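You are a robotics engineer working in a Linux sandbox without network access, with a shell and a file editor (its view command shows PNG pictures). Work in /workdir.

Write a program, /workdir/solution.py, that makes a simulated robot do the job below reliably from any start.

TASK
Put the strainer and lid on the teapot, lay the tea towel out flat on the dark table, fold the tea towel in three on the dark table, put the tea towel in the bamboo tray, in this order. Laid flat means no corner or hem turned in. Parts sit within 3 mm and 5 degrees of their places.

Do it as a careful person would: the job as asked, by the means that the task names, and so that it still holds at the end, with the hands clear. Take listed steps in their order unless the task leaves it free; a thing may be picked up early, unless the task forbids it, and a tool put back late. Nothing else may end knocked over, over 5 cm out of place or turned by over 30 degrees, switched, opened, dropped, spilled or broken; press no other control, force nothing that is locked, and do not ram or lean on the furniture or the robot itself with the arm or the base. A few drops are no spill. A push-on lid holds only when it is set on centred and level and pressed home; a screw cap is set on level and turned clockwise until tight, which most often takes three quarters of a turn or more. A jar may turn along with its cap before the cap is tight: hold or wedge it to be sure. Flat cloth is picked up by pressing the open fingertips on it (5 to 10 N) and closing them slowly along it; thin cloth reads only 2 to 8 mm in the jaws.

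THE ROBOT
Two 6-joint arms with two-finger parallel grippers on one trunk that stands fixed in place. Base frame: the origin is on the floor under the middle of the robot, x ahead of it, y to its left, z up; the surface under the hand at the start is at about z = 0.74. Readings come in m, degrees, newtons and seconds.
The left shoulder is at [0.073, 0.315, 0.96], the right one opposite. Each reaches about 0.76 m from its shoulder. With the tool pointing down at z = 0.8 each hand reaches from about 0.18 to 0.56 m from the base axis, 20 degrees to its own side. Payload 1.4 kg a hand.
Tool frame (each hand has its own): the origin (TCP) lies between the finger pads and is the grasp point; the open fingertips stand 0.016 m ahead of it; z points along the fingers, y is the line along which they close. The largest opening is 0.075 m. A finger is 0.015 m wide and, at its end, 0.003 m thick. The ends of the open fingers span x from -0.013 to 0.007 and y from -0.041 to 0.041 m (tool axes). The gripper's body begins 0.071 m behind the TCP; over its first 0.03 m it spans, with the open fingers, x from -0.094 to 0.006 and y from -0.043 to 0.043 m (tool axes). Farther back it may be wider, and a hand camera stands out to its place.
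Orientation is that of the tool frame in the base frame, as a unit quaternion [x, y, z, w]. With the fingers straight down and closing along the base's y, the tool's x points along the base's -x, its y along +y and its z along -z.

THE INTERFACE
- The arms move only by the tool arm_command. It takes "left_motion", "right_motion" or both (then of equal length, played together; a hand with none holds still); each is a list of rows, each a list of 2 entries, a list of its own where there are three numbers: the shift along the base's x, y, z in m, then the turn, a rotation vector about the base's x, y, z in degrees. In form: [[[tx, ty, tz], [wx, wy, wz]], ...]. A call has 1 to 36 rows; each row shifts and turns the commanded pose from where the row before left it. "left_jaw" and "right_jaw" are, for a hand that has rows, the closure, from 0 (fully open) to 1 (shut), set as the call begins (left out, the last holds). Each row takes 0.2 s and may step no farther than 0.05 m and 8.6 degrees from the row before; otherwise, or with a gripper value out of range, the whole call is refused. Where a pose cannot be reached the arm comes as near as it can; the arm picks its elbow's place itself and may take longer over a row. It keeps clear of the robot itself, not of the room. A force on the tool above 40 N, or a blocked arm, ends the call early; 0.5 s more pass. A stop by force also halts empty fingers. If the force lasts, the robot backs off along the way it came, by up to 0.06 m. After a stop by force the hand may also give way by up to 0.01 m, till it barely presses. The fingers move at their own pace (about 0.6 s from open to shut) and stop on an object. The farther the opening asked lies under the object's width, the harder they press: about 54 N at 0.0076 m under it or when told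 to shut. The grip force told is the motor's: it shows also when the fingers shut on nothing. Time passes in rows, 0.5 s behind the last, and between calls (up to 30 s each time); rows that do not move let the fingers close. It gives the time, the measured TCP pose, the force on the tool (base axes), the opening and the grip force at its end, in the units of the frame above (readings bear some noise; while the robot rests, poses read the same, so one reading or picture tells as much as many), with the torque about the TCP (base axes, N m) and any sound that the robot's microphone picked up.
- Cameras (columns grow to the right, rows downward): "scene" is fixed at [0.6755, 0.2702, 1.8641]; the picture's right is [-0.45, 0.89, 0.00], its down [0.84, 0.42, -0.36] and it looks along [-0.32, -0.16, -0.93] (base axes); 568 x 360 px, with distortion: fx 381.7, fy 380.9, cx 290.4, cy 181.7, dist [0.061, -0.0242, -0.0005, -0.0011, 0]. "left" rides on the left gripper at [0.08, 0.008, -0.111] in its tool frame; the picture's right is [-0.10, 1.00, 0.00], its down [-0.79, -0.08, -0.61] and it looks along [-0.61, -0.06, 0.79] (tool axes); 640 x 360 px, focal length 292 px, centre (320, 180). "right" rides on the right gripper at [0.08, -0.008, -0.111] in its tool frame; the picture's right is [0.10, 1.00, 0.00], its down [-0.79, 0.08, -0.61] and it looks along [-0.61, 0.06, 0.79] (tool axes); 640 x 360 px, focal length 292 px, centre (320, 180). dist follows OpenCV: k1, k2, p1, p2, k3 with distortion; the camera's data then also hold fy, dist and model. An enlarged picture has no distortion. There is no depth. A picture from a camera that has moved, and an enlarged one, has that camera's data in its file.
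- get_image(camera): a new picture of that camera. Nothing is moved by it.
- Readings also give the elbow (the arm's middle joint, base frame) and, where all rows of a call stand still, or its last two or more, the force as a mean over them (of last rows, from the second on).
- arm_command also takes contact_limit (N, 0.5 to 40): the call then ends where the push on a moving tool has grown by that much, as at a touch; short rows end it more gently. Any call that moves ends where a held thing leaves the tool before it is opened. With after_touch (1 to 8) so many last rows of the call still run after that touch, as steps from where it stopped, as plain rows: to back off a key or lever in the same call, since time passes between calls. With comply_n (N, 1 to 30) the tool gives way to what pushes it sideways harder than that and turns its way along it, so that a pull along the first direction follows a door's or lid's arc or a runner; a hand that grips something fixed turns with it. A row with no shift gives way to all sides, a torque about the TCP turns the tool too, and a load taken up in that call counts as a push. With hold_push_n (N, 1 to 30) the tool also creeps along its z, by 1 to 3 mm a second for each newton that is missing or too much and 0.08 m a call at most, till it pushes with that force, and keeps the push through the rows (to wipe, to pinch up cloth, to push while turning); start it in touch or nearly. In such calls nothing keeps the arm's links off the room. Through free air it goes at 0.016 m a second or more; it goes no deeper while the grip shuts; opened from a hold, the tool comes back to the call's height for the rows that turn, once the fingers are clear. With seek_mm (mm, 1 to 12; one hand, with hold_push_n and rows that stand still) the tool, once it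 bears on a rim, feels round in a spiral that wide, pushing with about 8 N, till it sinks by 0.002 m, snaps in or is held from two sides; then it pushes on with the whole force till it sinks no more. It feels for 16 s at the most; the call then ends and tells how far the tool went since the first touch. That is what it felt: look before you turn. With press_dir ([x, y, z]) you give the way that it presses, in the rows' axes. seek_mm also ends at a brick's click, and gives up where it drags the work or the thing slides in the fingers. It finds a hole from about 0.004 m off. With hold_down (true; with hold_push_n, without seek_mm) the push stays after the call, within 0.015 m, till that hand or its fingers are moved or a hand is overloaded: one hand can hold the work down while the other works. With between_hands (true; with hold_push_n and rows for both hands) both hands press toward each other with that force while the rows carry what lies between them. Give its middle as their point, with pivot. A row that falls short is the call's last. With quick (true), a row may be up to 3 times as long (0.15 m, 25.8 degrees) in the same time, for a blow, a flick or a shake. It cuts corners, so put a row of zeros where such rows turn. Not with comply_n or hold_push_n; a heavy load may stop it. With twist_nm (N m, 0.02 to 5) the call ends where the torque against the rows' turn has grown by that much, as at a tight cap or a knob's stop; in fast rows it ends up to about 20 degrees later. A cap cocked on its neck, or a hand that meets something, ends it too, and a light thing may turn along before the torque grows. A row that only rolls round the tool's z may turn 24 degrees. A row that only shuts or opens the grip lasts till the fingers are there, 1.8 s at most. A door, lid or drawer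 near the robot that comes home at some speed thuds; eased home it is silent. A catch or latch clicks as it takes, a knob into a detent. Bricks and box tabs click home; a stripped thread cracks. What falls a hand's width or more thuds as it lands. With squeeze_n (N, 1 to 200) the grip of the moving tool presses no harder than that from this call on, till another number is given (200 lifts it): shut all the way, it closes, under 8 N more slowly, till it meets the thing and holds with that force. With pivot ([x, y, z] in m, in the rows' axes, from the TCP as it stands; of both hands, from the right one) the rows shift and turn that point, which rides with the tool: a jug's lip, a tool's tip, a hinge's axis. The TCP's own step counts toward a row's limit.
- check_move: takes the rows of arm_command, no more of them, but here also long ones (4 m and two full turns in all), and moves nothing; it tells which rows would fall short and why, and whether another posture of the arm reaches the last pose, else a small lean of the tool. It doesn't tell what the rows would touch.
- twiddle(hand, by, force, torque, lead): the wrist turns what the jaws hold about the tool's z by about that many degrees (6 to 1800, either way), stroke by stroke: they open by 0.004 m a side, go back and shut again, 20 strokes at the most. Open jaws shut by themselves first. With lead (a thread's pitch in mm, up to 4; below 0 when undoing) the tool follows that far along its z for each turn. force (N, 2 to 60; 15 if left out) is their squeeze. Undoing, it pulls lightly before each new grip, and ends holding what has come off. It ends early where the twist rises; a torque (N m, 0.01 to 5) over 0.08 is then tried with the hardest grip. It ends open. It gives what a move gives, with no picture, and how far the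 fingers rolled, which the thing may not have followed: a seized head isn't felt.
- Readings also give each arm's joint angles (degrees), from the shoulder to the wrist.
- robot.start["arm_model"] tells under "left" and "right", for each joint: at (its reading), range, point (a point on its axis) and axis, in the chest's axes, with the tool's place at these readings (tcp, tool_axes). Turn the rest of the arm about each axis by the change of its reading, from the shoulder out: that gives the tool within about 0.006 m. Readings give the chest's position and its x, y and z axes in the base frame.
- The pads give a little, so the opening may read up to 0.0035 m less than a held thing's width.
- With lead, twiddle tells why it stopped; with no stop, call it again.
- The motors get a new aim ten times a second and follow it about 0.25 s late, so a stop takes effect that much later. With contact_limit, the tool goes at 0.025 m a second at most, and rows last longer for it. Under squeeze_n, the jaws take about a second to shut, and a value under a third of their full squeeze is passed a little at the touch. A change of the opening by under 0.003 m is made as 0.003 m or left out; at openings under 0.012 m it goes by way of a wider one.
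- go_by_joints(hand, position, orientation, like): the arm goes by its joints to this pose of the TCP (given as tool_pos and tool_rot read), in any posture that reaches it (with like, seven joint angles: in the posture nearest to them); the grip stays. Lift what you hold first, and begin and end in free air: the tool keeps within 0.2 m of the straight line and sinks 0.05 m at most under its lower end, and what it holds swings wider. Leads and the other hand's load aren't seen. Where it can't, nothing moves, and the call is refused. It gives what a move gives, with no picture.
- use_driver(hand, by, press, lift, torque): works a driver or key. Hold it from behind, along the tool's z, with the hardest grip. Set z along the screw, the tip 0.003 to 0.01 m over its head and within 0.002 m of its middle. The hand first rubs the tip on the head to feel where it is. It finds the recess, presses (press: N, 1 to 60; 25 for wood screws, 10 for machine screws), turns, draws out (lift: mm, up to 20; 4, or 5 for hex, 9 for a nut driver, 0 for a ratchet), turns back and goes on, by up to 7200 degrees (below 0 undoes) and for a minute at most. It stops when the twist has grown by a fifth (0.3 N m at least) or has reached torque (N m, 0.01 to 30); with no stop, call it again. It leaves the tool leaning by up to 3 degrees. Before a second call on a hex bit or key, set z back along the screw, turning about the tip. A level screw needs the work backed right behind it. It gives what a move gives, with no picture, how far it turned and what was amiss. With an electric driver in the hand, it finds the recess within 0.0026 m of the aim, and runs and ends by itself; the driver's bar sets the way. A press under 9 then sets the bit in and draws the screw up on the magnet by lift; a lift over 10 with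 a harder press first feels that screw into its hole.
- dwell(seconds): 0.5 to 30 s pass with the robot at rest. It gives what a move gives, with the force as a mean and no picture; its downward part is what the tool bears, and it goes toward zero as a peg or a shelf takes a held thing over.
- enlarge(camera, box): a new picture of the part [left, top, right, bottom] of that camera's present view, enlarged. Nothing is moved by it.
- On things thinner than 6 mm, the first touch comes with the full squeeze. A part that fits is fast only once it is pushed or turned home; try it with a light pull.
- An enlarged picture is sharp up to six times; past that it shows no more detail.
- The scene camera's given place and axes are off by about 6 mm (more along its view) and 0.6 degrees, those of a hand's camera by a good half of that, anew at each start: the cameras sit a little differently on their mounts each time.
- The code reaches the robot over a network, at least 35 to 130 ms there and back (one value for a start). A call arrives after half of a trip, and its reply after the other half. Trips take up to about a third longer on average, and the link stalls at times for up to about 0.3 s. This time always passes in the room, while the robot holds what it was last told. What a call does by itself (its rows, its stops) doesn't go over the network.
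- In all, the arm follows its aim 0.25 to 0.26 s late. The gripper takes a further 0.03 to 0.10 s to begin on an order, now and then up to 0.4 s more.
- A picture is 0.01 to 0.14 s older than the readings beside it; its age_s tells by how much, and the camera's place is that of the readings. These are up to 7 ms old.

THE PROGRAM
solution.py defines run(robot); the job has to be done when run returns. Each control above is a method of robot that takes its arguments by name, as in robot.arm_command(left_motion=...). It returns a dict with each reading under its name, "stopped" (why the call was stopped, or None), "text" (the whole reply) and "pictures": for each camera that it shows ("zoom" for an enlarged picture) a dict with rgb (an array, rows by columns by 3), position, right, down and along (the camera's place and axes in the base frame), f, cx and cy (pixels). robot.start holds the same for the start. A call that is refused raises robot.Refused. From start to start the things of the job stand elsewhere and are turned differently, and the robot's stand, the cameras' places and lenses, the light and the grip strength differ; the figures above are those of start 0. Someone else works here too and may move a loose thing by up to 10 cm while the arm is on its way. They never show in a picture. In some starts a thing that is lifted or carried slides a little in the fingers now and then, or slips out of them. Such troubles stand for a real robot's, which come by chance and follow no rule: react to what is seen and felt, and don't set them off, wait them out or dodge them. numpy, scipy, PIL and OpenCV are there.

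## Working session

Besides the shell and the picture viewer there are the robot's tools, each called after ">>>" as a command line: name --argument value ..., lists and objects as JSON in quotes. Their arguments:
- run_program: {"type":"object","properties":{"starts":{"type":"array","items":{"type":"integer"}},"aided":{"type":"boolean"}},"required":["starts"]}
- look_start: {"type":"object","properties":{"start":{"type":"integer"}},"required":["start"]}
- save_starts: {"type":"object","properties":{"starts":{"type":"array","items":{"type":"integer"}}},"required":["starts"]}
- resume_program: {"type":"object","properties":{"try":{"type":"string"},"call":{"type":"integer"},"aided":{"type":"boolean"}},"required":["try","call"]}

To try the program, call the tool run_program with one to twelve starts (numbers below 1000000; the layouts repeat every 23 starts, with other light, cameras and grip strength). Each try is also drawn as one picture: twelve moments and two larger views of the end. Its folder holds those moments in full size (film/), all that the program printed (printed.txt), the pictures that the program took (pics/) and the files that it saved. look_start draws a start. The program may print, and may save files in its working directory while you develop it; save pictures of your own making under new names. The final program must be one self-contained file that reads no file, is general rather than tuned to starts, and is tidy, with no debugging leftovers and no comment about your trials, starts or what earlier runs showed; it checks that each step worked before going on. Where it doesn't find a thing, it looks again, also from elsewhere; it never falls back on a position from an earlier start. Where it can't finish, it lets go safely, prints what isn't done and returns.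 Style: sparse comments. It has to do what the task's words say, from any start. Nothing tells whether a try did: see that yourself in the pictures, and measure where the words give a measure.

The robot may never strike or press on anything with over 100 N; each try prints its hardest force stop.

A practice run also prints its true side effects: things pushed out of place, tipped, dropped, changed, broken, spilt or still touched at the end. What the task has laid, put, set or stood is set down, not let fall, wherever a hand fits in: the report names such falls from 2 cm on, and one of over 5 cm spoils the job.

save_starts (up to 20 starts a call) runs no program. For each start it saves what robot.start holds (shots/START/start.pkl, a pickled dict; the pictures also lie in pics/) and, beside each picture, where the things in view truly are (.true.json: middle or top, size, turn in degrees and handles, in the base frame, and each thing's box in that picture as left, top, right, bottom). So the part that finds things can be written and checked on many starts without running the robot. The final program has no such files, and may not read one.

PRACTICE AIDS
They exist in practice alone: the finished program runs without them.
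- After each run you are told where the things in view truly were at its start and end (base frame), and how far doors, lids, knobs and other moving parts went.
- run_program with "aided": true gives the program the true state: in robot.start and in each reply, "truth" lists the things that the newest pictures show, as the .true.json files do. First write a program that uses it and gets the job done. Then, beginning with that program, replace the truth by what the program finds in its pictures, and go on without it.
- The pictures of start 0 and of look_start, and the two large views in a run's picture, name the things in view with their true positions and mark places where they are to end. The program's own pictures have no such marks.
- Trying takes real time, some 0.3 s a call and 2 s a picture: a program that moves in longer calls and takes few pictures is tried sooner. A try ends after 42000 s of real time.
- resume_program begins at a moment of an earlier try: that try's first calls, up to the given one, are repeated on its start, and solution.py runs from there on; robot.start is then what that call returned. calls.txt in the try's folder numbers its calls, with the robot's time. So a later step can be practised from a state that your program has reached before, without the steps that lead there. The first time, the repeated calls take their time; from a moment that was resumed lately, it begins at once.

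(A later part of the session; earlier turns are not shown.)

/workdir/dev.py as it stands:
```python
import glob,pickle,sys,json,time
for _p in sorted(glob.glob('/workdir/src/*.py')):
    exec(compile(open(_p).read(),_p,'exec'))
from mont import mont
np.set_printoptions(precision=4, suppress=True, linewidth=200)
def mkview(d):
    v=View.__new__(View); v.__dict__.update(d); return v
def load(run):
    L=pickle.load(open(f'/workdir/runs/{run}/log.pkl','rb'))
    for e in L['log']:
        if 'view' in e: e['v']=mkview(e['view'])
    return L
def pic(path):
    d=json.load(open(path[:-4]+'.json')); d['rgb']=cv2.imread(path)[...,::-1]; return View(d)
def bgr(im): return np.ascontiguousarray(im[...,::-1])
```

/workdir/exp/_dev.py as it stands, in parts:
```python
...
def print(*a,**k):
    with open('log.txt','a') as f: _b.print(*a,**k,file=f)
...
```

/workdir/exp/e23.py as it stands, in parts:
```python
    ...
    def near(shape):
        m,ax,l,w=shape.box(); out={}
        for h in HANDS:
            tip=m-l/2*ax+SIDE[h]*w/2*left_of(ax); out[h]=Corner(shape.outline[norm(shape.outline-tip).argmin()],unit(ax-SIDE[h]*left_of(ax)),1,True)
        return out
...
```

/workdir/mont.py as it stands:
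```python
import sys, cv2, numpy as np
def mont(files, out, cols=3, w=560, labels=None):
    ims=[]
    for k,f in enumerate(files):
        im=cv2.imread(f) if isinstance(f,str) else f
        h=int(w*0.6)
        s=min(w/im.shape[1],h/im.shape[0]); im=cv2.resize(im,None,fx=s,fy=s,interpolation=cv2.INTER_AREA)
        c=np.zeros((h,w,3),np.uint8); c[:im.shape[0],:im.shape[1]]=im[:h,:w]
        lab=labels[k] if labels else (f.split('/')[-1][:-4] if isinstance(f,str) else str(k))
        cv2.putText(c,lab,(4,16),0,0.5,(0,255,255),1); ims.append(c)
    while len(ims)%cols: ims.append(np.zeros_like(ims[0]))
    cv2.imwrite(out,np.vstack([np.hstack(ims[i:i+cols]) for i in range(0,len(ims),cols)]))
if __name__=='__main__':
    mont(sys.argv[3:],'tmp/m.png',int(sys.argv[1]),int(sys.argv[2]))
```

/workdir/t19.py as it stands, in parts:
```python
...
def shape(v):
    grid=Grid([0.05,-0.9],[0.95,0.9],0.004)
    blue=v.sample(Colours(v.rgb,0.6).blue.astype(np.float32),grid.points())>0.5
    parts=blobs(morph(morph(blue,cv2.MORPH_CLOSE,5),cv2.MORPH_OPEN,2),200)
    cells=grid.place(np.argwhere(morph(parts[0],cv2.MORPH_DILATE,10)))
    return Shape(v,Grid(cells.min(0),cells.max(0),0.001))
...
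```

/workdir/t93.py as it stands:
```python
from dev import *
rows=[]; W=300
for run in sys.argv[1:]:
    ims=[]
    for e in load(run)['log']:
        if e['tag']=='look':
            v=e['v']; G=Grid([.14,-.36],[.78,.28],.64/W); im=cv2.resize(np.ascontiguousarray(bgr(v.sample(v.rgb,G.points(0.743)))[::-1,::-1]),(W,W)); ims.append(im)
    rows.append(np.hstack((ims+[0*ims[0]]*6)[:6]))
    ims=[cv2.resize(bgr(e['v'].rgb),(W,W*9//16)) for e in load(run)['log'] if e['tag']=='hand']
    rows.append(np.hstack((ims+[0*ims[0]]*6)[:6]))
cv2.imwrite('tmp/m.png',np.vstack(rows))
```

```bash
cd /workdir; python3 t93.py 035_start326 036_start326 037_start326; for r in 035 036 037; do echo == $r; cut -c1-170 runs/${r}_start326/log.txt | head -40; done
```

```text
== 035
JOB 0 shake 11:18:34
LOOK 0 t=262 real=39 call=8 area=0.119 box=[0.427 0.299] flat=False ready
    truth [[0.754, 0.041, 0.747], [0.729, -0.248, 0.742], [0.316, -0.218, 0.745], [0.401, 0.032, 0.741]] open 0.96 top 0.753
    SHUT l z=0.740 F=11 lean=12 open=38 w=2.3 (15, 90, 0.5, True)
    SHUT r z=0.740 F=17 lean=22 open=38 w=2.1 (15, 90, 0.5, True)
   stretch -> 0.236 t 284.1
LOOK 1 t=298 real=384 call=25 area=0.056 box=[0.319 0.209] flat=False 
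    truth [[0.392, 0.197, 0.741], [0.472, -0.043, 0.741], [0.289, -0.072, 0.75], [0.253, 0.204, 0.741]] open 0.46 top 0.767
    SHUT l z=0.739 F=10 lean=1 open=37 w=3.4 (15, 90, 0.5, True)
    SHUT r z=0.741 F=10 lean=3 open=38 w=0.0 (15, 90, 0.5, True)
    SHUT r z=0.742 F=10 lean=12 open=38 w=1.7 (17, 65, 0.5, True)
   stretch -> 0.274 t 324.6
[hung] t=324.6  | l: [0.272 0.046 1.179] F=[ 0.  1. -5.] w=3.2 | r: [ 0.272 -0.227  1.186] F=[ 1. -1.  2.] w=1.7
shake fell short 16 rows in 2.1
[shaken] t=326.7  | l: [0.211 0.047 1.181] F=[ 2. -1.  1.] w=3.2 | r: [ 0.217 -0.226  1.188] F=[-2.  0. -2.] w=1.7
[calm] t=329.2  | l: [0.211 0.046 1.181] F=[ 1. -1. -0.] w=3.2 | r: [ 0.219 -0.225  1.186] F=[-1.  0.  0.] w=1.7
   lay_flat -> None t 338.1
LOOK 2 t=347 real=818 call=54 area=0.113 box=[0.415 0.296] flat=False 
    truth [[0.755, 0.044, 0.741], [0.741, -0.243, 0.743], [0.337, -0.156, 0.745], [0.455, 0.074, 0.741]] open 0.93 top 0.761
== 036
JOB 1 lift 11:33:03
LOOK 0 t=262 real=33 call=8 area=0.118 box=[0.415 0.299] flat=False ready
    truth [[0.754, 0.041, 0.747], [0.729, -0.248, 0.742], [0.316, -0.218, 0.745], [0.401, 0.032, 0.741]] open 0.96 top 0.753
    SHUT l z=0.738 F=9 lean=1 open=38 w=0.0 (55, 0, 0.5, True)
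    SHUT l z=0.739 F=9 lean=2 open=37 w=1.8 (55, 0, 0.5, True)
[up] t=281.7  | l: [0.396 0.008 0.855] F=[ 3. -2. -0.] w=1.8
LOOK 1 t=291 real=226 call=27 area=0.099 box=[0.407 0.303] flat=False 
    truth [[0.685, 0.09, 0.745], [0.641, -0.201, 0.742], [0.245, -0.095, 0.745], [0.358, 0.076, 0.741]] open 0.81 top 0.791
    SHUT l z=0.739 F=13 lean=2 open=38 w=2.1 (60, 0, 0.5, True)
[up] t=304.4  | l: [0.383 0.028 0.852] F=[ 1. -1. -0.] w=2.1
shake None 10 rows in 2.7
[shaken] t=307.1  | l: [0.383 0.03  0.858] F=[-4.  2. -1.] w=2.1
LOOK 2 t=318 real=446 call=45 area=0.091 box=[0.397 0.298] flat=False 
    truth [[0.652, 0.11, 0.745], [0.602, -0.18, 0.742], [0.225, -0.035, 0.744], [0.361, 0.084, 0.742]] open 0.75 top 0.791
== 037
JOB 2 edge 11:41:46
LOOK 0 t=262 real=30 call=8 area=0.118 box=[0.415 0.299] flat=False ready
    truth [[0.754, 0.041, 0.747], [0.729, -0.248, 0.742], [0.316, -0.218, 0.745], [0.401, 0.032, 0.741]] open 0.96 top 0.753
    SHUT l z=0.740 F=10 lean=12 open=38 w=2.5 (15, 90, 0.5, True)
    SHUT r z=0.738 F=15 lean=22 open=38 w=1.7 (15, 90, 0.5, True)
   stretch -> 0.243 t 283.2
LOOK 1 t=298 real=314 call=25 area=0.048 box=[0.277 0.208] flat=False 
    truth [[0.441, 0.132, 0.741], [0.49, -0.011, 0.741], [0.289, -0.066, 0.744], [0.321, 0.185, 0.75]] open 0.4 top 0.773
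    SHUT l z=0.738 F=11 lean=1 open=37 w=2.3 (15, 90, 0.5, True)
    SHUT r z=0.739 F=11 lean=14 open=37 w=1.7 (15, 90, 0.5, True)
   stretch -> 0.198 t 319.2
run 0.5513430439446448 9.5710124475526
Traceback (most recent call last):
  File "solution.py", line 2128, in run
    try: f(robot)
         ~^^^^^^^
  File "solution.py", line 2211, in test
    T.spread(True,0); T.find()
    ~~~~~~~~^^^^^^^^
  File "solution.py", line 1797, in spread
    self.lay_flat(span, ends)
    ~~~~~~~~~~~~~^^^^^^^^^^^^
  File "solution.py", line 2208, in lay_flat
    T.sweep(spots,trail,[(run,.43),(run,.35)],ends,ease=3); air(T,'over')
    ~~~~~~~^^^^^^^^^^^^^^^^^^^^^^^^^^^^^^^^^^^^^^^^^^^^^^^
  File "solution.py", line 1734, in sweep
    self.carry({h: [at(p + trail * a, TABLE + z) for a, z in way] for h, p in spots.items()}, ends, **options)
    ~~~~~~~~~~^^^^^^^^^^^^^^^^^^^^^^^^^^^^^^^^^^^^^^^^^^^^^^^^^^^^^^^^^^^^^^^^^^^^^^^^^^^^^^^^^^^^^^^^^^^^^^^^
  File "solution.py", line 1591, in carry
    raise Mishap
<run_path>.Mishap
Traceback (most recent call last):
  File "/workdir/t93.py", line 10, in <module>
    rows.append(np.hstack((ims+[0*ims[0]]*6)[:6]))
                                  ~~~^^^
IndexError: list index out of range
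```

View /workdir/tmp/m.png

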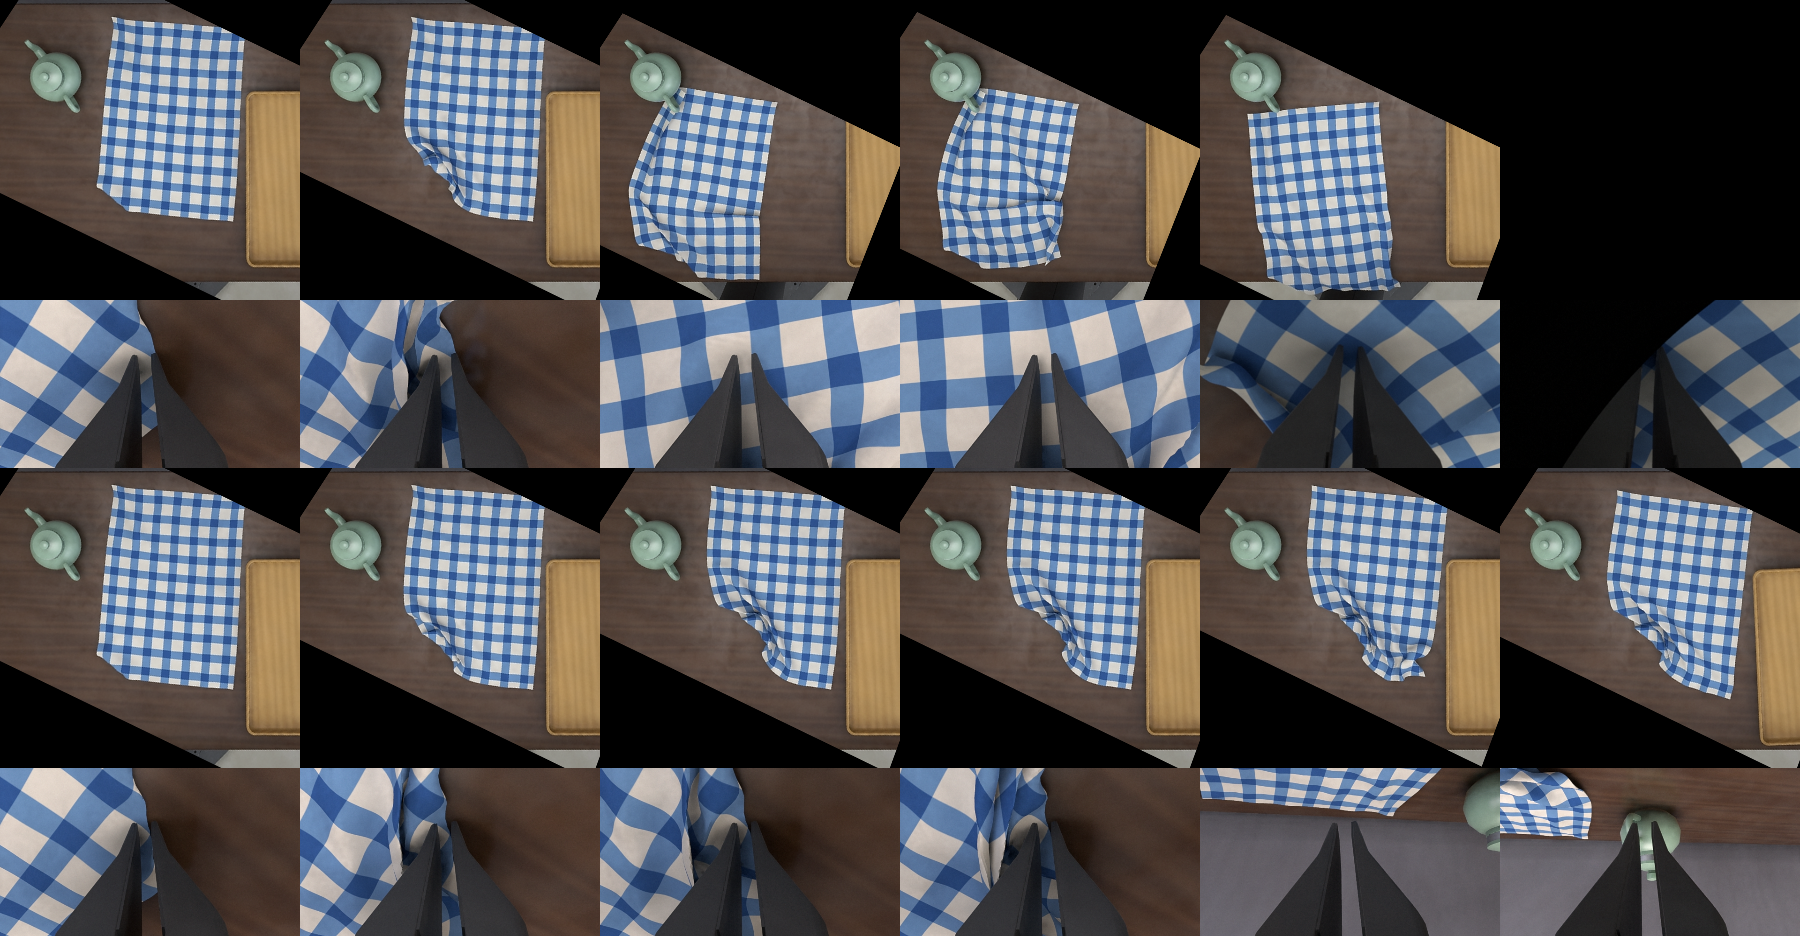

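```bash
cd /workdir; sed -i 's/(ims+\[0\*ims\[0\]\]\*6)\[:6\]))$/(ims+[0*ims[0]]*6)[:4]) if ims else np.zeros((2,4*W,3),np.uint8))/' t93.py; sed -i 's/W=300/W=400/' t93.py; python3 t93.py 035_start326 036_start326 037_start326 && python3 -c "
import cv2; m=cv2.imread('tmp/m.png'); print(m.shape)"
```

```text
(1652, 1600, 3)
```

View /workdir/tmp/m.png

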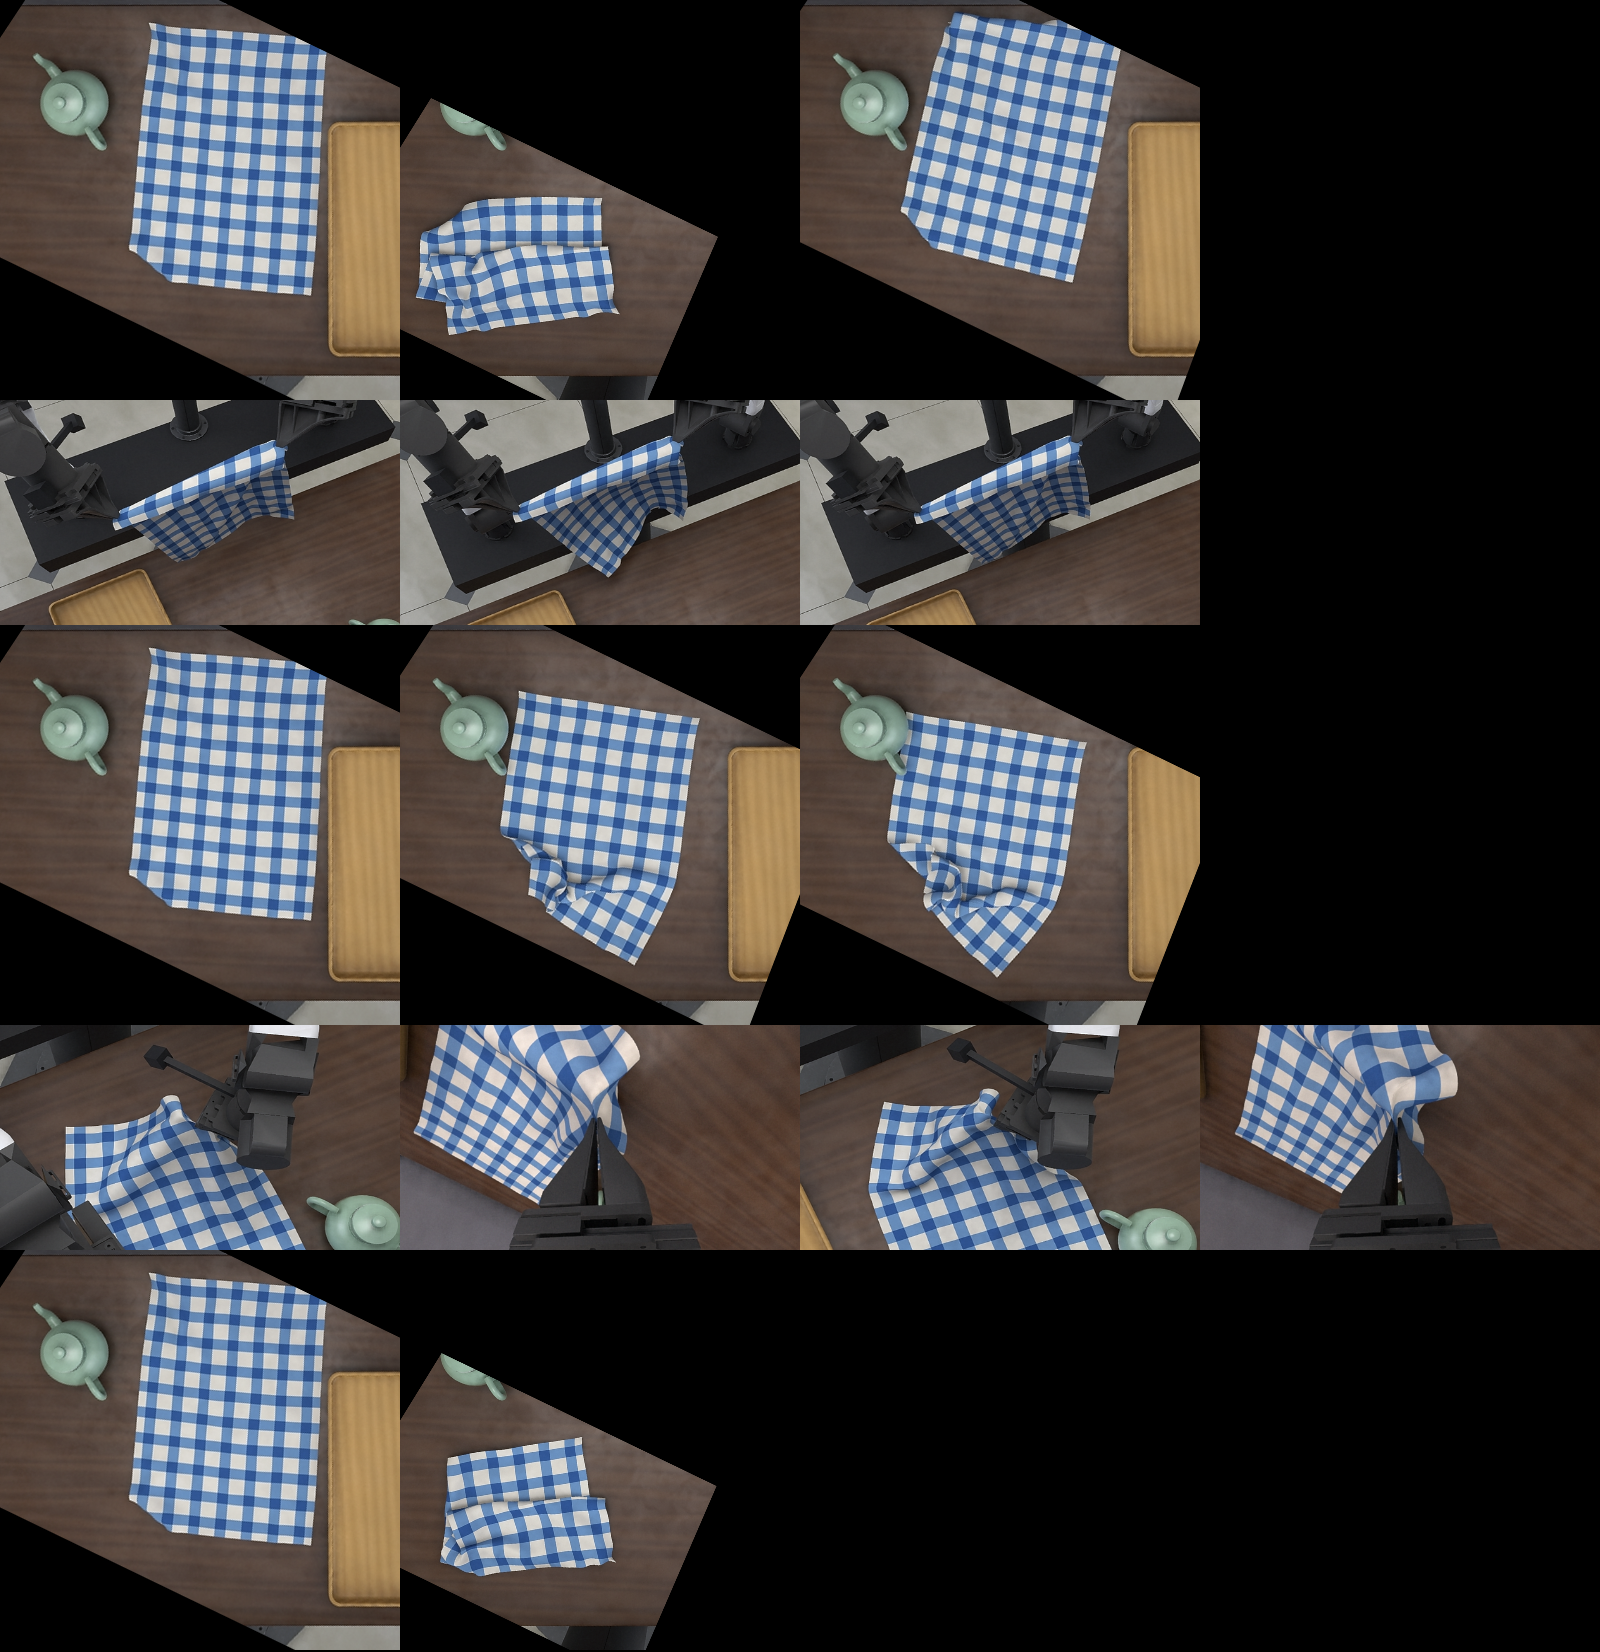

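```bash
cd /workdir; cat > t94.py <<'E'
from dev import *
ims=[bgr(e['v'].rgb) for e in load('035_start326')['log'] if e['tag']=='hand']
out=[]
for im in ims:
    h,w=im.shape[:2]; c=im[int(h*.25):int(h*.75),int(w*.5):int(w*.82)]
    out.append(cv2.resize(np.clip(c*1.6,0,255).astype(np.uint8),None,fx=3,fy=3,interpolation=cv2.INTER_CUBIC))
cv2.imwrite('tmp/m.png',np.hstack(out))
E
python3 t94.py; sed -n 1,200p exp/_dev.py
```

```text
Rig.force=lambda s,h:np.array(s.state.get(h+'_mean force') or s.state[h+'_wrist_force'])
import time as _time, json as _json, pickle as _pk, builtins as _b
np.set_printoptions(precision=4, suppress=True, linewidth=200)
_T0=_time.time(); _LOG=[]; _RIG=[]
def print(*a,**k):
    with open('log.txt','a') as f: _b.print(*a,**k,file=f)
def truth(rig,name,reply=None):
    for t in (reply or rig.state).get('truth',[]):
        if t['name']==name: return t
def keep(rig,tag,view,**extra):
    _LOG.append(dict(tag=tag,view=dict(view.__dict__),t=rig.state['t'],call=rig.calls,**extra)); return view
def dump(robot): _pk.dump(dict(log=_LOG,start={k:v for k,v in robot.start.items() if k!='pictures'}),open('log.pkl','wb'))
def rep(rig,tag,hands=HANDS):
    s=rig.state
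    print(f"[{tag}] t={s['t']} {(s['stopped'] or '')[:70]}", *[f"| {h[0]}: {rig.tip(h).round(3)} F={rig.force(h).round(0)} w={rig.width(h)*1000:.1f}" for h in hands])
def tow(t):
    if t: print('    truth',np.round(t['own_corners'],3).tolist(),'open',t['lies_open'],'top',t['top_z'])
_call=Rig.call
def _counted(self,name,**a):
    self.calls=getattr(self,'calls',0)+1
    if not _RIG: _RIG.append(self)
    t0=self.state['t']; r=_call(self,name,**a); self.last=r
    if name=='arm_command':
        with open('moves.txt','a') as f:
            hs=[h for h in HANDS if h+'_motion' in a]
            _b.print(self.calls,f"t={r['t']:.0f} n={len(a[hs[0]+'_motion'])}",*[f"| {h[0]} tip={self.tip(h).round(3)} lag={((self.aim[h][0]+np.sum([x[0] for x in a[h+'_motion']],0)-self.reading(h)[0])*1000).round(0)} z={self.rot(h)[:,2].round(1)} F={self.force(h).round(0)} w={self.width(h)*1000:.1f}/{r[h+'_gripper_force']:.0f}" for h in hs],'STOP '+r['stopped'] if r['stopped'] else '',*['!!'+l for l in r['text'].split('\n') if 'out of reach' in l or 'leant' in l or 'thud' in l],file=f)
    return r
Rig.call=_counted
def _snap(T,tag):
    rig=T.rig; p=np.mean([rig.tip(h) for h in T.grips],0)
    pts=np.array([[p[0]+a,p[1]+b,z] for a in(-.15,.15) for b in(-.22,.22) for z in(TABLE,p[2])])
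    keep(rig,'~'+tag,rig.close_up('scene',pts)); rep(rig,tag,list(T.grips))
    if tag in('low','pinched'): hand_pics(T,tag)
Towel.snap=_snap
_look=Towel.look
def _klook(T):
    cu=T.rig.close_up; rig=T.rig
    def f(*a):
        v=cu(*a)
        if a[0]!='scene': return v
        keep(rig,'held' if T.grips else 'look',v,truth=truth(rig,'tea towel',rig.last),room={k:v for k,v in T.room.__dict__.items() if k!='cloth'}); return v
    rig.close_up=f
    try: s=_look(T)
    finally: del rig.close_up
    if s:
        fl=s.flat(); print(f"LOOK {sum(e['tag']=='look' for e in _LOG)-1}{'h' if T.grips else ''} t={rig.state['t']:.0f} real={_time.time()-_T0:.0f} call={rig.calls} area={s.area:.3f} box={np.round(s.box()[2:],3)} flat={fl}",'ready' if s.area>.11 and T.lies_ready(s) else ''); tow([e for e in _LOG if 'room' in e][-1]['truth'])
    return s
Towel.look=_klook
def _trace(cls,name,after=None,show=lambda r:r):
    f=getattr(cls,name)
    def g(self,*a,**k):
        n=len(_LOG)
        try: r=f(self,*a,**k)
        except Mishap:
            print('  ',name,'MISHAP t',self.rig.state['t']); raise
        print('  ',name,'->',show(r),'t',self.rig.state['t'])
        if cls is Towel and name not in('choose','stretch','pinch','spread'):
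            for e in [e for e in _LOG[:n] if e['tag']=='look'][-1:]: e['did']=e.get('did','')+name+' '
        if after: after(self,r)
        return r
    setattr(cls,name,g)
def _note(T,pick): _last()['pick']={h:tuple(c) for h,c in pick.items()}
_trace(Towel,'choose',_note,lambda r:{h[0]:(c.tip.round(2),round(float(c.trust),2),c.flat) for h,c in r.items()})
_trace(Towel,'stretch',show=lambda r:round(r,3))
for _n in ('lay_flat','lay','trail_out','fold','stow','put_down'): _trace(Towel,_n)
_jaws=Rig.jaws
def _kjaws(rig,c,**k):
    z0={h:(rig.tip(h)[2],rig.force(h)[2],np.degrees(np.arccos(-rig.rot(h)[2,2])),rig.width(h)) for h in c}
    r=_jaws(rig,c,**k)
    for h in c:
        if c[h]==1: print('    SHUT',h[0],'z=%.3f F=%.0f lean=%.0f open=%.0f'%(*z0[h][:3],z0[h][3]*1000),'w=%.1f'%(rig.width(h)*1000),getattr(rig,'kind',{}).get(h,''))
    return r
Rig.jaws=_kjaws
_rng=np.random.default_rng(int(_time.time()*1e3)%100000)
def _last(): return ([e for e in _LOG if e['tag']=='look'] or [{}])[-1]
def _variant(T,name,options):
    k=int(_rng.integers(len(options))); _last().setdefault('variant',{})[name]=k; print('    VARIANT',name,k); return options[k]
Towel.variant=_variant
_press=Towel.press
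def _kpress(T,spots,*a):
    T.rig.kind={}
    for h,s in spots.items():
        c=T.corners[h]; kind=(round(float(norm(s[0]-c.tip))*1000),round(float(np.degrees(np.arccos(min(1,abs(s[1]@c.inward)))))),s[2],bool(c.flat))
        T.rig.kind[h]=kind; _last().setdefault('kinds',{}).setdefault(h,[]).append(kind)
    return _press(T,spots,*a)
Towel.press=_kpress
def hand_pics(T,tag):
    for h in T.grips: keep(T.rig,'hand'+tag,T.rig.look(h,[160,90,480,270]),hand=h)
_find=Round.find
def _kfind(self,view,middle,*a,least=0.38,**k):
    r=_find(self,view,middle,*a,least=-1,**k); n=[x for x in ('POT','BELLY','FLANGE','STRAINER','LID','FALLEN_STRAINER','FALLEN_LID') if globals()[x] is self][0]
    print('      find',n,((r.middle-middle)*1000).round(1),np.degrees(r.axis[:2]).round(1),round(r.share,2),'' if r.share>least else 'NONE')
    if _RIG and r.share<least+.05 and sum(e['tag']==n for e in _LOG)<12: keep(_RIG[0],n,view,middle=middle,args=(a,k))
    return r if r.share>least else None
Round.find=_kfind
def tr(rig,tag):
    if 'truth' in rig.robot.start:
        r=rig.call('get_image',camera='scene')
        print('   TEA',tag,'t',rig.state['t'],*[(t['name'][-4:],t['centre'],t['tilt']) for t in r.get('truth',[]) if t['name'] in('teapot','tea strainer','teapot lid')])
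for _n in ('take','align','insert','move_aside','locate','set_upright','put_down','still_closed','check'): _trace(Teapot,_n)
_trace(Teapot,'swing',show=lambda r:(r[1][:,2].round(2),r[2].round(2),r[3][:,2].round(2)))
_trace(Teapot,'set_down',lambda K,r:tr(K.rig,'down'))
_poses=Round.poses
def _kposes(self,view,guesses,*a):
    r=_poses(self,view,guesses,*a); print('      poses',[(round(f.share,2),f.middle.round(3),f.axis.round(2)) for f in r[:2]])
    if _RIG and sum(e['tag']=='poses' for e in _LOG)<14: keep(_RIG[0],'poses',view,fits=[tuple(f) for f in r],lid=self is FALLEN_LID,truth=_RIG[0].last.get('truth'))
    return r
Round.poses=_kposes
_trace(Teapot,'put_on',lambda K,r:tr(K.rig,'put'))
_trace(Teapot,'survey',lambda K,r:(print('    ',K.room.parts,K.room.pot),tr(K.rig,'survey')))
_run=run
def guarded(f):
    def run(robot):
        import traceback
        try: f(robot)
        except BaseException: print(traceback.format_exc())
        finally: dump(robot)
    return run
def limit(seconds):
    f=Towel.finish; Towel.finish=lambda T,s:f(T,seconds-T.rig.state['t'])
def go_on(seconds):
    """dev only: bounded teapot time, then the towel anyway"""
    loc=Teapot.locate; cl=Teapot.close
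    def l(K,*a):
        if K.rig.state['t']>seconds and len(K.placed)<2: raise Failure('teapot time')
        return loc(K,*a)
    def c(K):
        try: cl(K)
        except Failure as e:
            print('TEAPOT FAILED',e); K.put_down(); K.rig.jaws({'left':0},squeeze_n=200); K.still_closed=lambda:True
    Teapot.locate=l; Teapot.close=c
```

View /workdir/tmp/m.png

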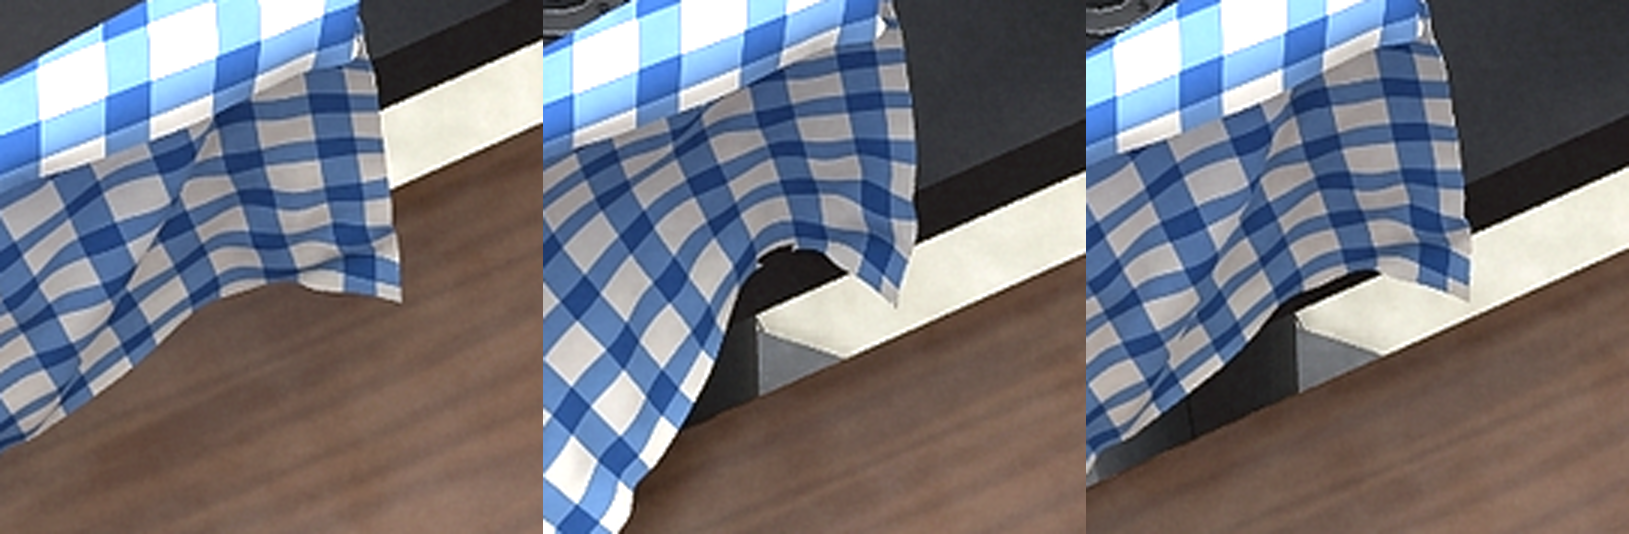

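```bash
cd /workdir; cat sheet.py; cat t91.py; W=170 C=12 python3 sheet.py 032 326 334 362 365 325 323
```

```text
# python3 sheet.py RUNNO starts... : ortho views (robot at bottom, +y left) with picks; env W (px), C (columns), R (a:b looks)
from dev import *
import os
def ortho(e,cell):
    mid=(e['room']['ends'].mean() if 'room' in e else 0)
    G=Grid((0.17,mid-.55),(0.8,mid+.33),cell); im=bgr(e['v'].sample(e['v'].rgb,G.points(0.743))).copy()
    ix=lambda p:tuple(int(round(a)) for a in G.index(p)[::-1])
    for h,c in e.get('pick',{}).items(): cv2.circle(im,ix(c[0]+c[1]*0.015),int(0.016/cell),(0,0,255) if h=='right' else (0,255,0),2)
    return np.ascontiguousarray(im[::-1,::-1])
def crop(e,W):
    t=e.get('truth'); v=e['v']; c=v.point(np.array(v.rgb.shape[1::-1])/2,TABLE)[:2]
    G=Grid(c-[.26,.29],c+[.26,.29],.58/W); im=bgr(v.sample(v.rgb,G.points(0.743))).copy(); ix=lambda p:tuple(int(round(a)) for a in G.index(p)[::-1])
    for h,k in e.get('pick',{}).items(): cv2.circle(im,ix(k[0]+k[1]*0.015),int(0.018/G.cell),(0,0,255) if h=='right' else (0,255,0),2)
    return cv2.resize(np.ascontiguousarray(im[::-1,::-1]),(W,int(W*.9)))
if __name__=='__main__':
    run=sys.argv[1]; rows=[]; W=int(os.environ.get('W',170)); C=int(os.environ.get('C',11)); R=slice(*[int(x) if x else None for x in os.environ.get('R',':').split(':')])
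    for s in sys.argv[2:]:
        ims=[]
        for i,e in list(enumerate(e for e in load(f'{run}_start{s}')['log'] if e['tag']=='look'))[R]:
            im=crop(e,W); t=e.get('truth'); did=''.join({'lay_flat':'A','lay_end':'S','lay_peaks':'D','scoop':'','stow':'w'}.get(w,w[0]) for w in e.get('did','').split()).replace('lt','t').replace('lD','D')
            cv2.putText(im,f"{s}.{i} {t['lies_open'] if t else ''} {did}",(3,12),0,0.42,(0,255,255),1); ims.append(im)
        for i in range(0,len(ims),C): rows.append(np.hstack((ims[i:i+C]+[0*ims[0]]*C)[:C]))
    cv2.imwrite('tmp/m.png',np.vstack(rows))
# one true corner through the looks: python3 t91.py RUN start.corner.first.last ...
from dev import *
run=sys.argv[1]; rows=[]; W=150; N=12
for w in sys.argv[2:]:
    s,k,a,b=map(int,w.split('.')); ims=[]
    for i,e in list(enumerate([e for e in load(f'{run}_start{s}')['log'] if e['tag']=='look']))[a:b+1]:
        v=e['v']; t=e['truth']; c=np.array(t['own_corners'][k]); p=c[:2]
        off=np.array([-.008,-.008]) if 0 else 0
        G=Grid(p-.06,p+.06,.12/W); im=bgr(v.sample(v.rgb,G.points(0.743))).copy(); ix=lambda p:tuple(int(round(x)) for x in G.index(p)[::-1])
        cv2.drawMarker(im,ix(p),(255,0,255),cv2.MARKER_CROSS,6)
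        for h,q in e.get('pick',{}).items(): cv2.circle(im,ix(q[0]+q[1]*0.015),10,(0,0,255),1)
        im=cv2.resize(np.ascontiguousarray(im[::-1,::-1]),(W,W))
        cv2.putText(im,f"{s}.{i} c{k} z{(c[2]-.74)*1000:.0f}",(2,12),0,0.42,(0,255,255),1); cv2.putText(im,e.get('did','')[-20:],(2,W-5),0,0.42,(0,255,255),1); ims.append(im)
    rows.append(np.hstack((ims+[0*ims[0]]*N)[:N]))
cv2.imwrite('tmp/m.png',np.vstack(rows))
```

View /workdir/tmp/m.png

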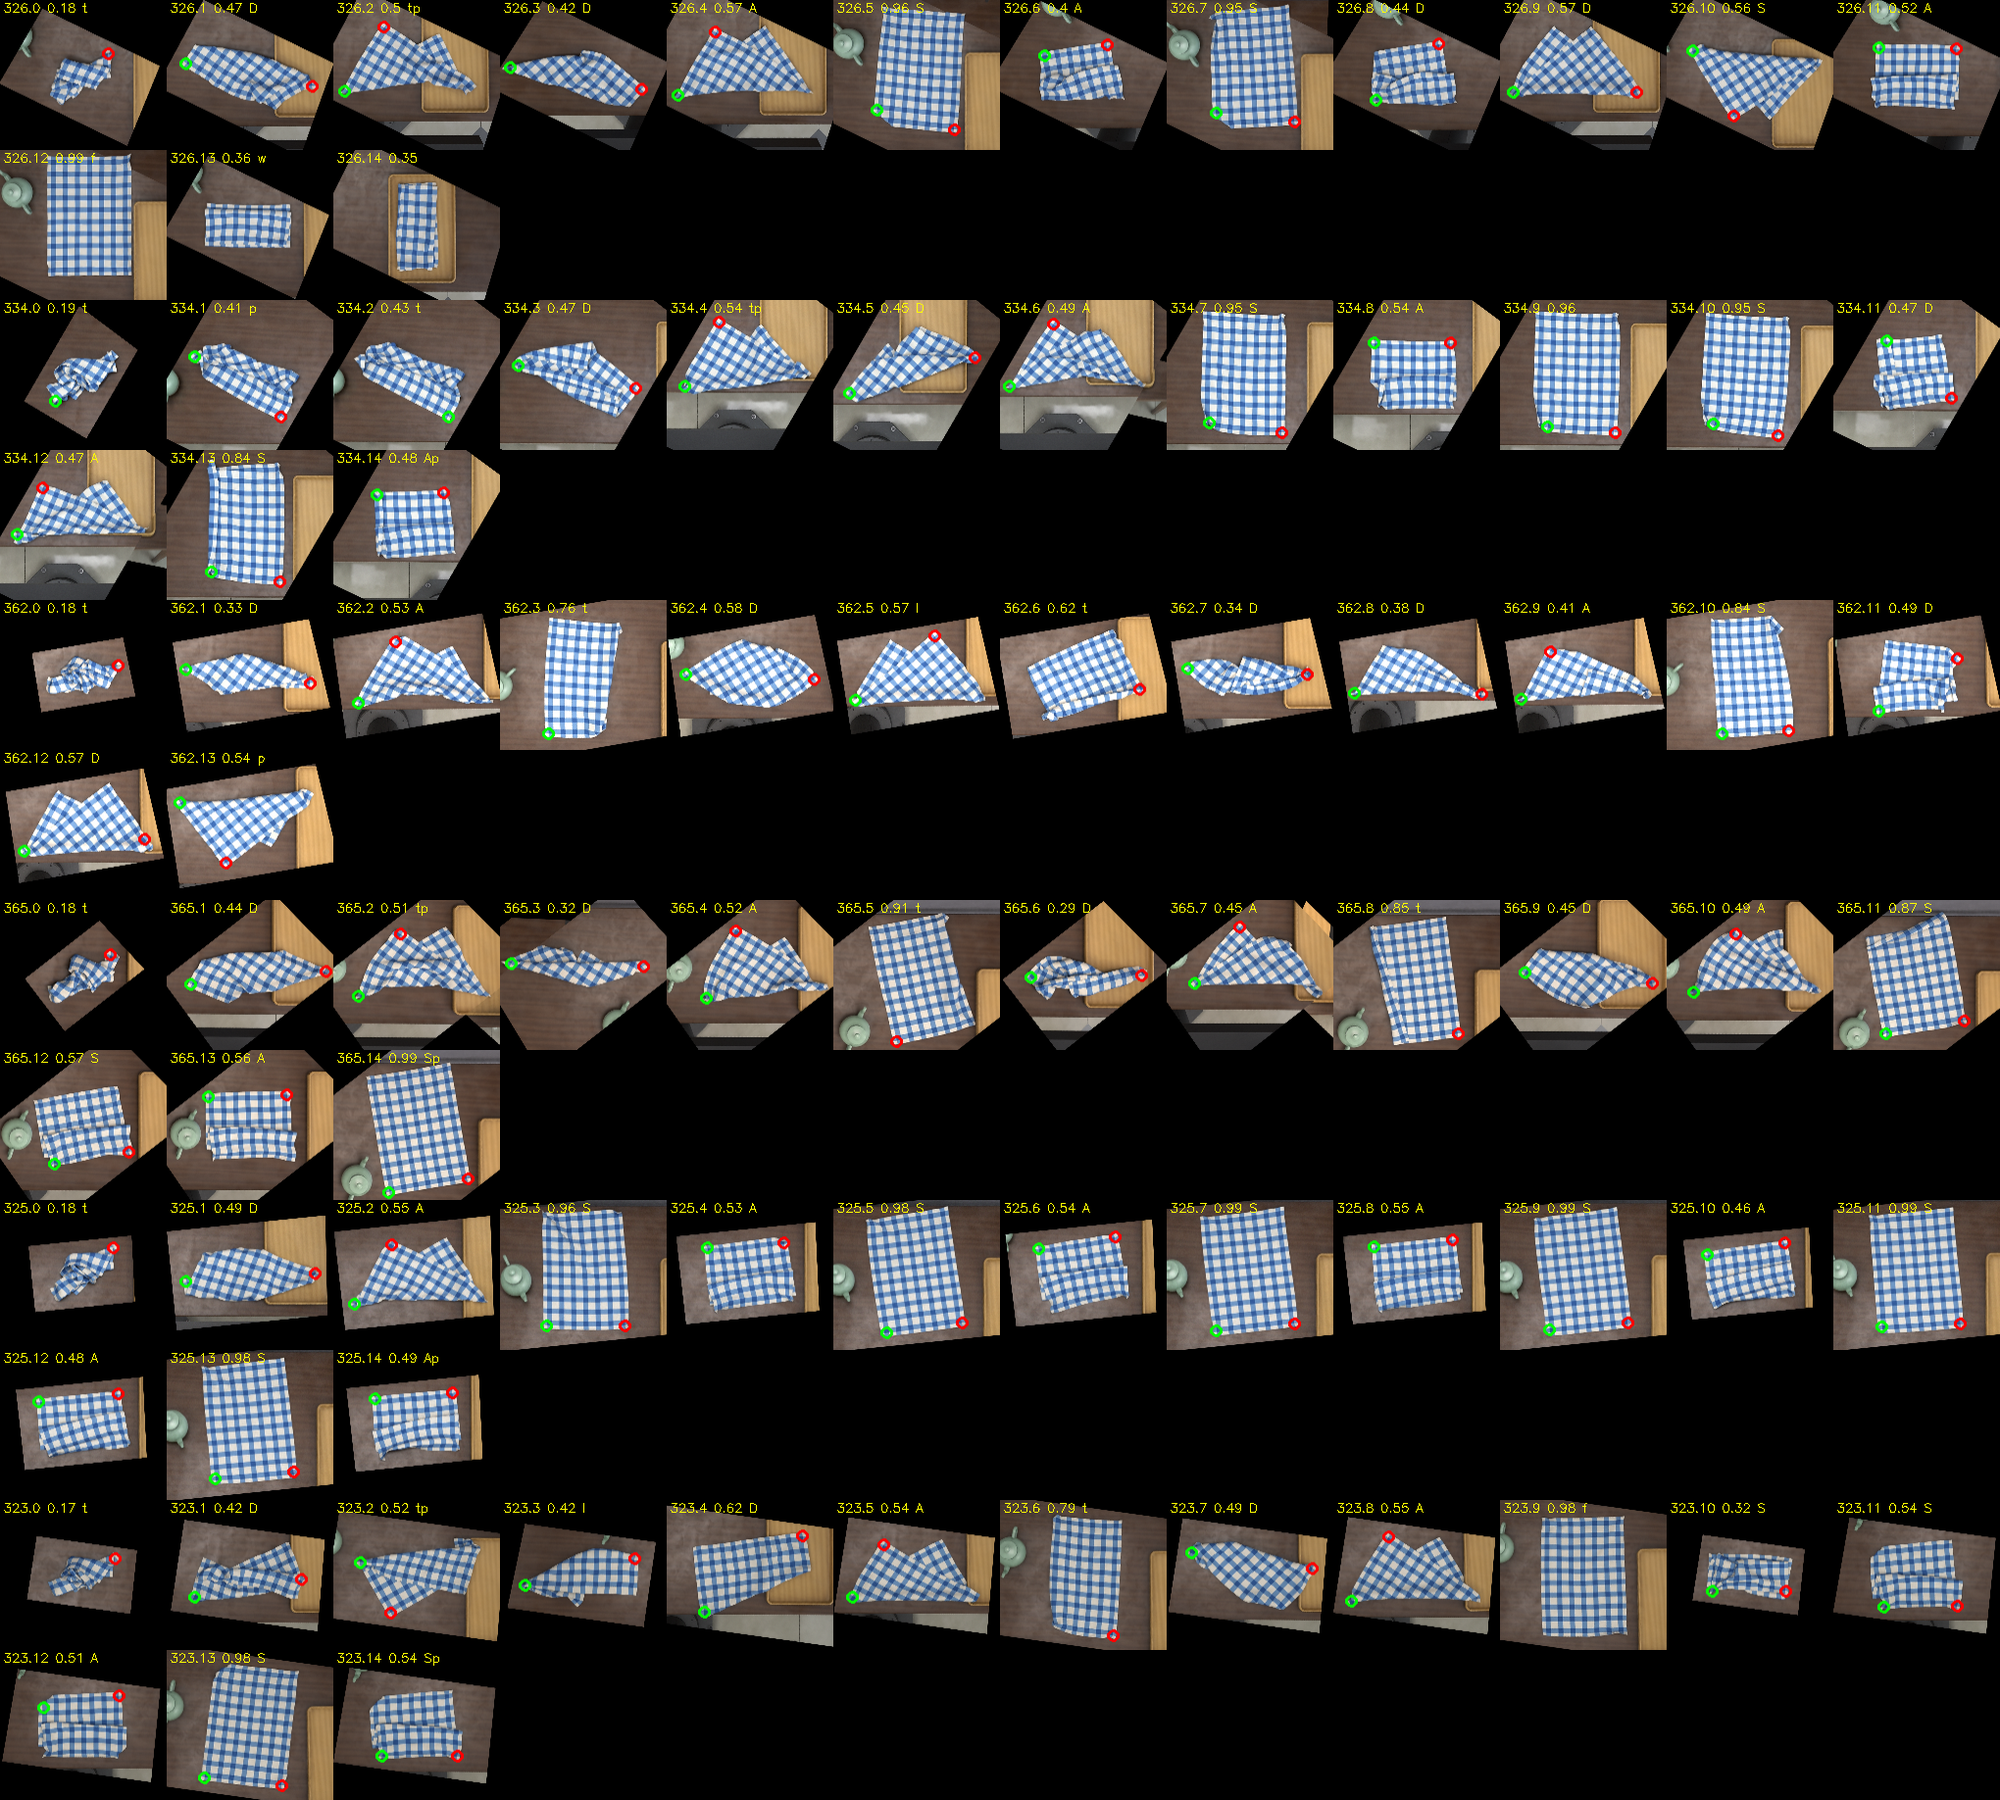

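```bash
cd /workdir; cat > t95.py <<'E'
from dev import *
import glob
for run in sorted(glob.glob('runs/03[12]_start*')):
    out=[]
    for i,e in enumerate(e for e in load(run[5:])['log'] if e['tag']=='look'):
        t=e.get('truth')
        if not t or t['lies_open']<.74: continue
        c=np.array(t['own_corners']); a=np.cross(c[2]-c[0],c[3]-c[1])[2]
        order=np.argsort(c[:,0]); near=sorted(order[:2],key=lambda k:-c[k,1])
        out.append(f"{i}:{t['lies_open']:.2f}{'+' if a>0 else '-'}n{near[0]}{near[1]}")
    print(run[5:],*out)
E
python3 t95.py; python3 t91.py 032 326.3.1.12 334.0.3.14 334.1.3.14 334.2.3.14 334.3.3.14 323.0.6.14 323.1.6.14 323.2.6.14 323.3.6.14
```

```text
031_start322 3:0.89-n03 6:0.96-n32
031_start323 2:0.95-n03 6:0.98-n10
031_start325 7:0.99-n32
031_start326 5:0.98+n23 7:0.99+n23 8:0.97+n23 10:0.98+n23
031_start328 2:0.77+n12 3:0.78+n12 4:0.79+n12 6:0.98+n01
031_start330
031_start334
031_start335 5:0.96-n32 6:0.84-n32 7:0.98-n32 9:0.98-n32
031_start337 3:0.99-n10 5:0.99-n10 7:0.94-n10 9:0.99-n10
031_start339 5:0.89-n03
031_start342 4:0.96+n30
031_start343 9:0.94-n03
032_start322 3:0.98-n32
032_start323 6:0.79+n23 9:0.98+n23 13:0.98+n23
032_start325 3:0.96-n32 5:0.98-n32 7:0.99-n32 9:0.99-n32 11:0.99-n32 13:0.98-n32
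032_start326 5:0.96-n32 7:0.95-n32 12:0.99-n32
032_start334 7:0.95-n32 9:0.96-n32 10:0.95-n32 13:0.84-n32
032_start337 3:0.75-n21 4:0.84-n21 6:0.96-n32
032_start351 3:0.98-n32 5:0.99-n32 7:0.99-n32 8:0.97-n32 15:0.94-n32
032_start353 3:1.00-n32
032_start356 3:0.98-n32
032_start362 3:0.76-n32 10:0.84-n10
032_start365 5:0.91-n32 8:0.85+n23 11:0.87+n23 14:0.99+n23
032_start366 5:0.98+n23 9:0.98+n23
```

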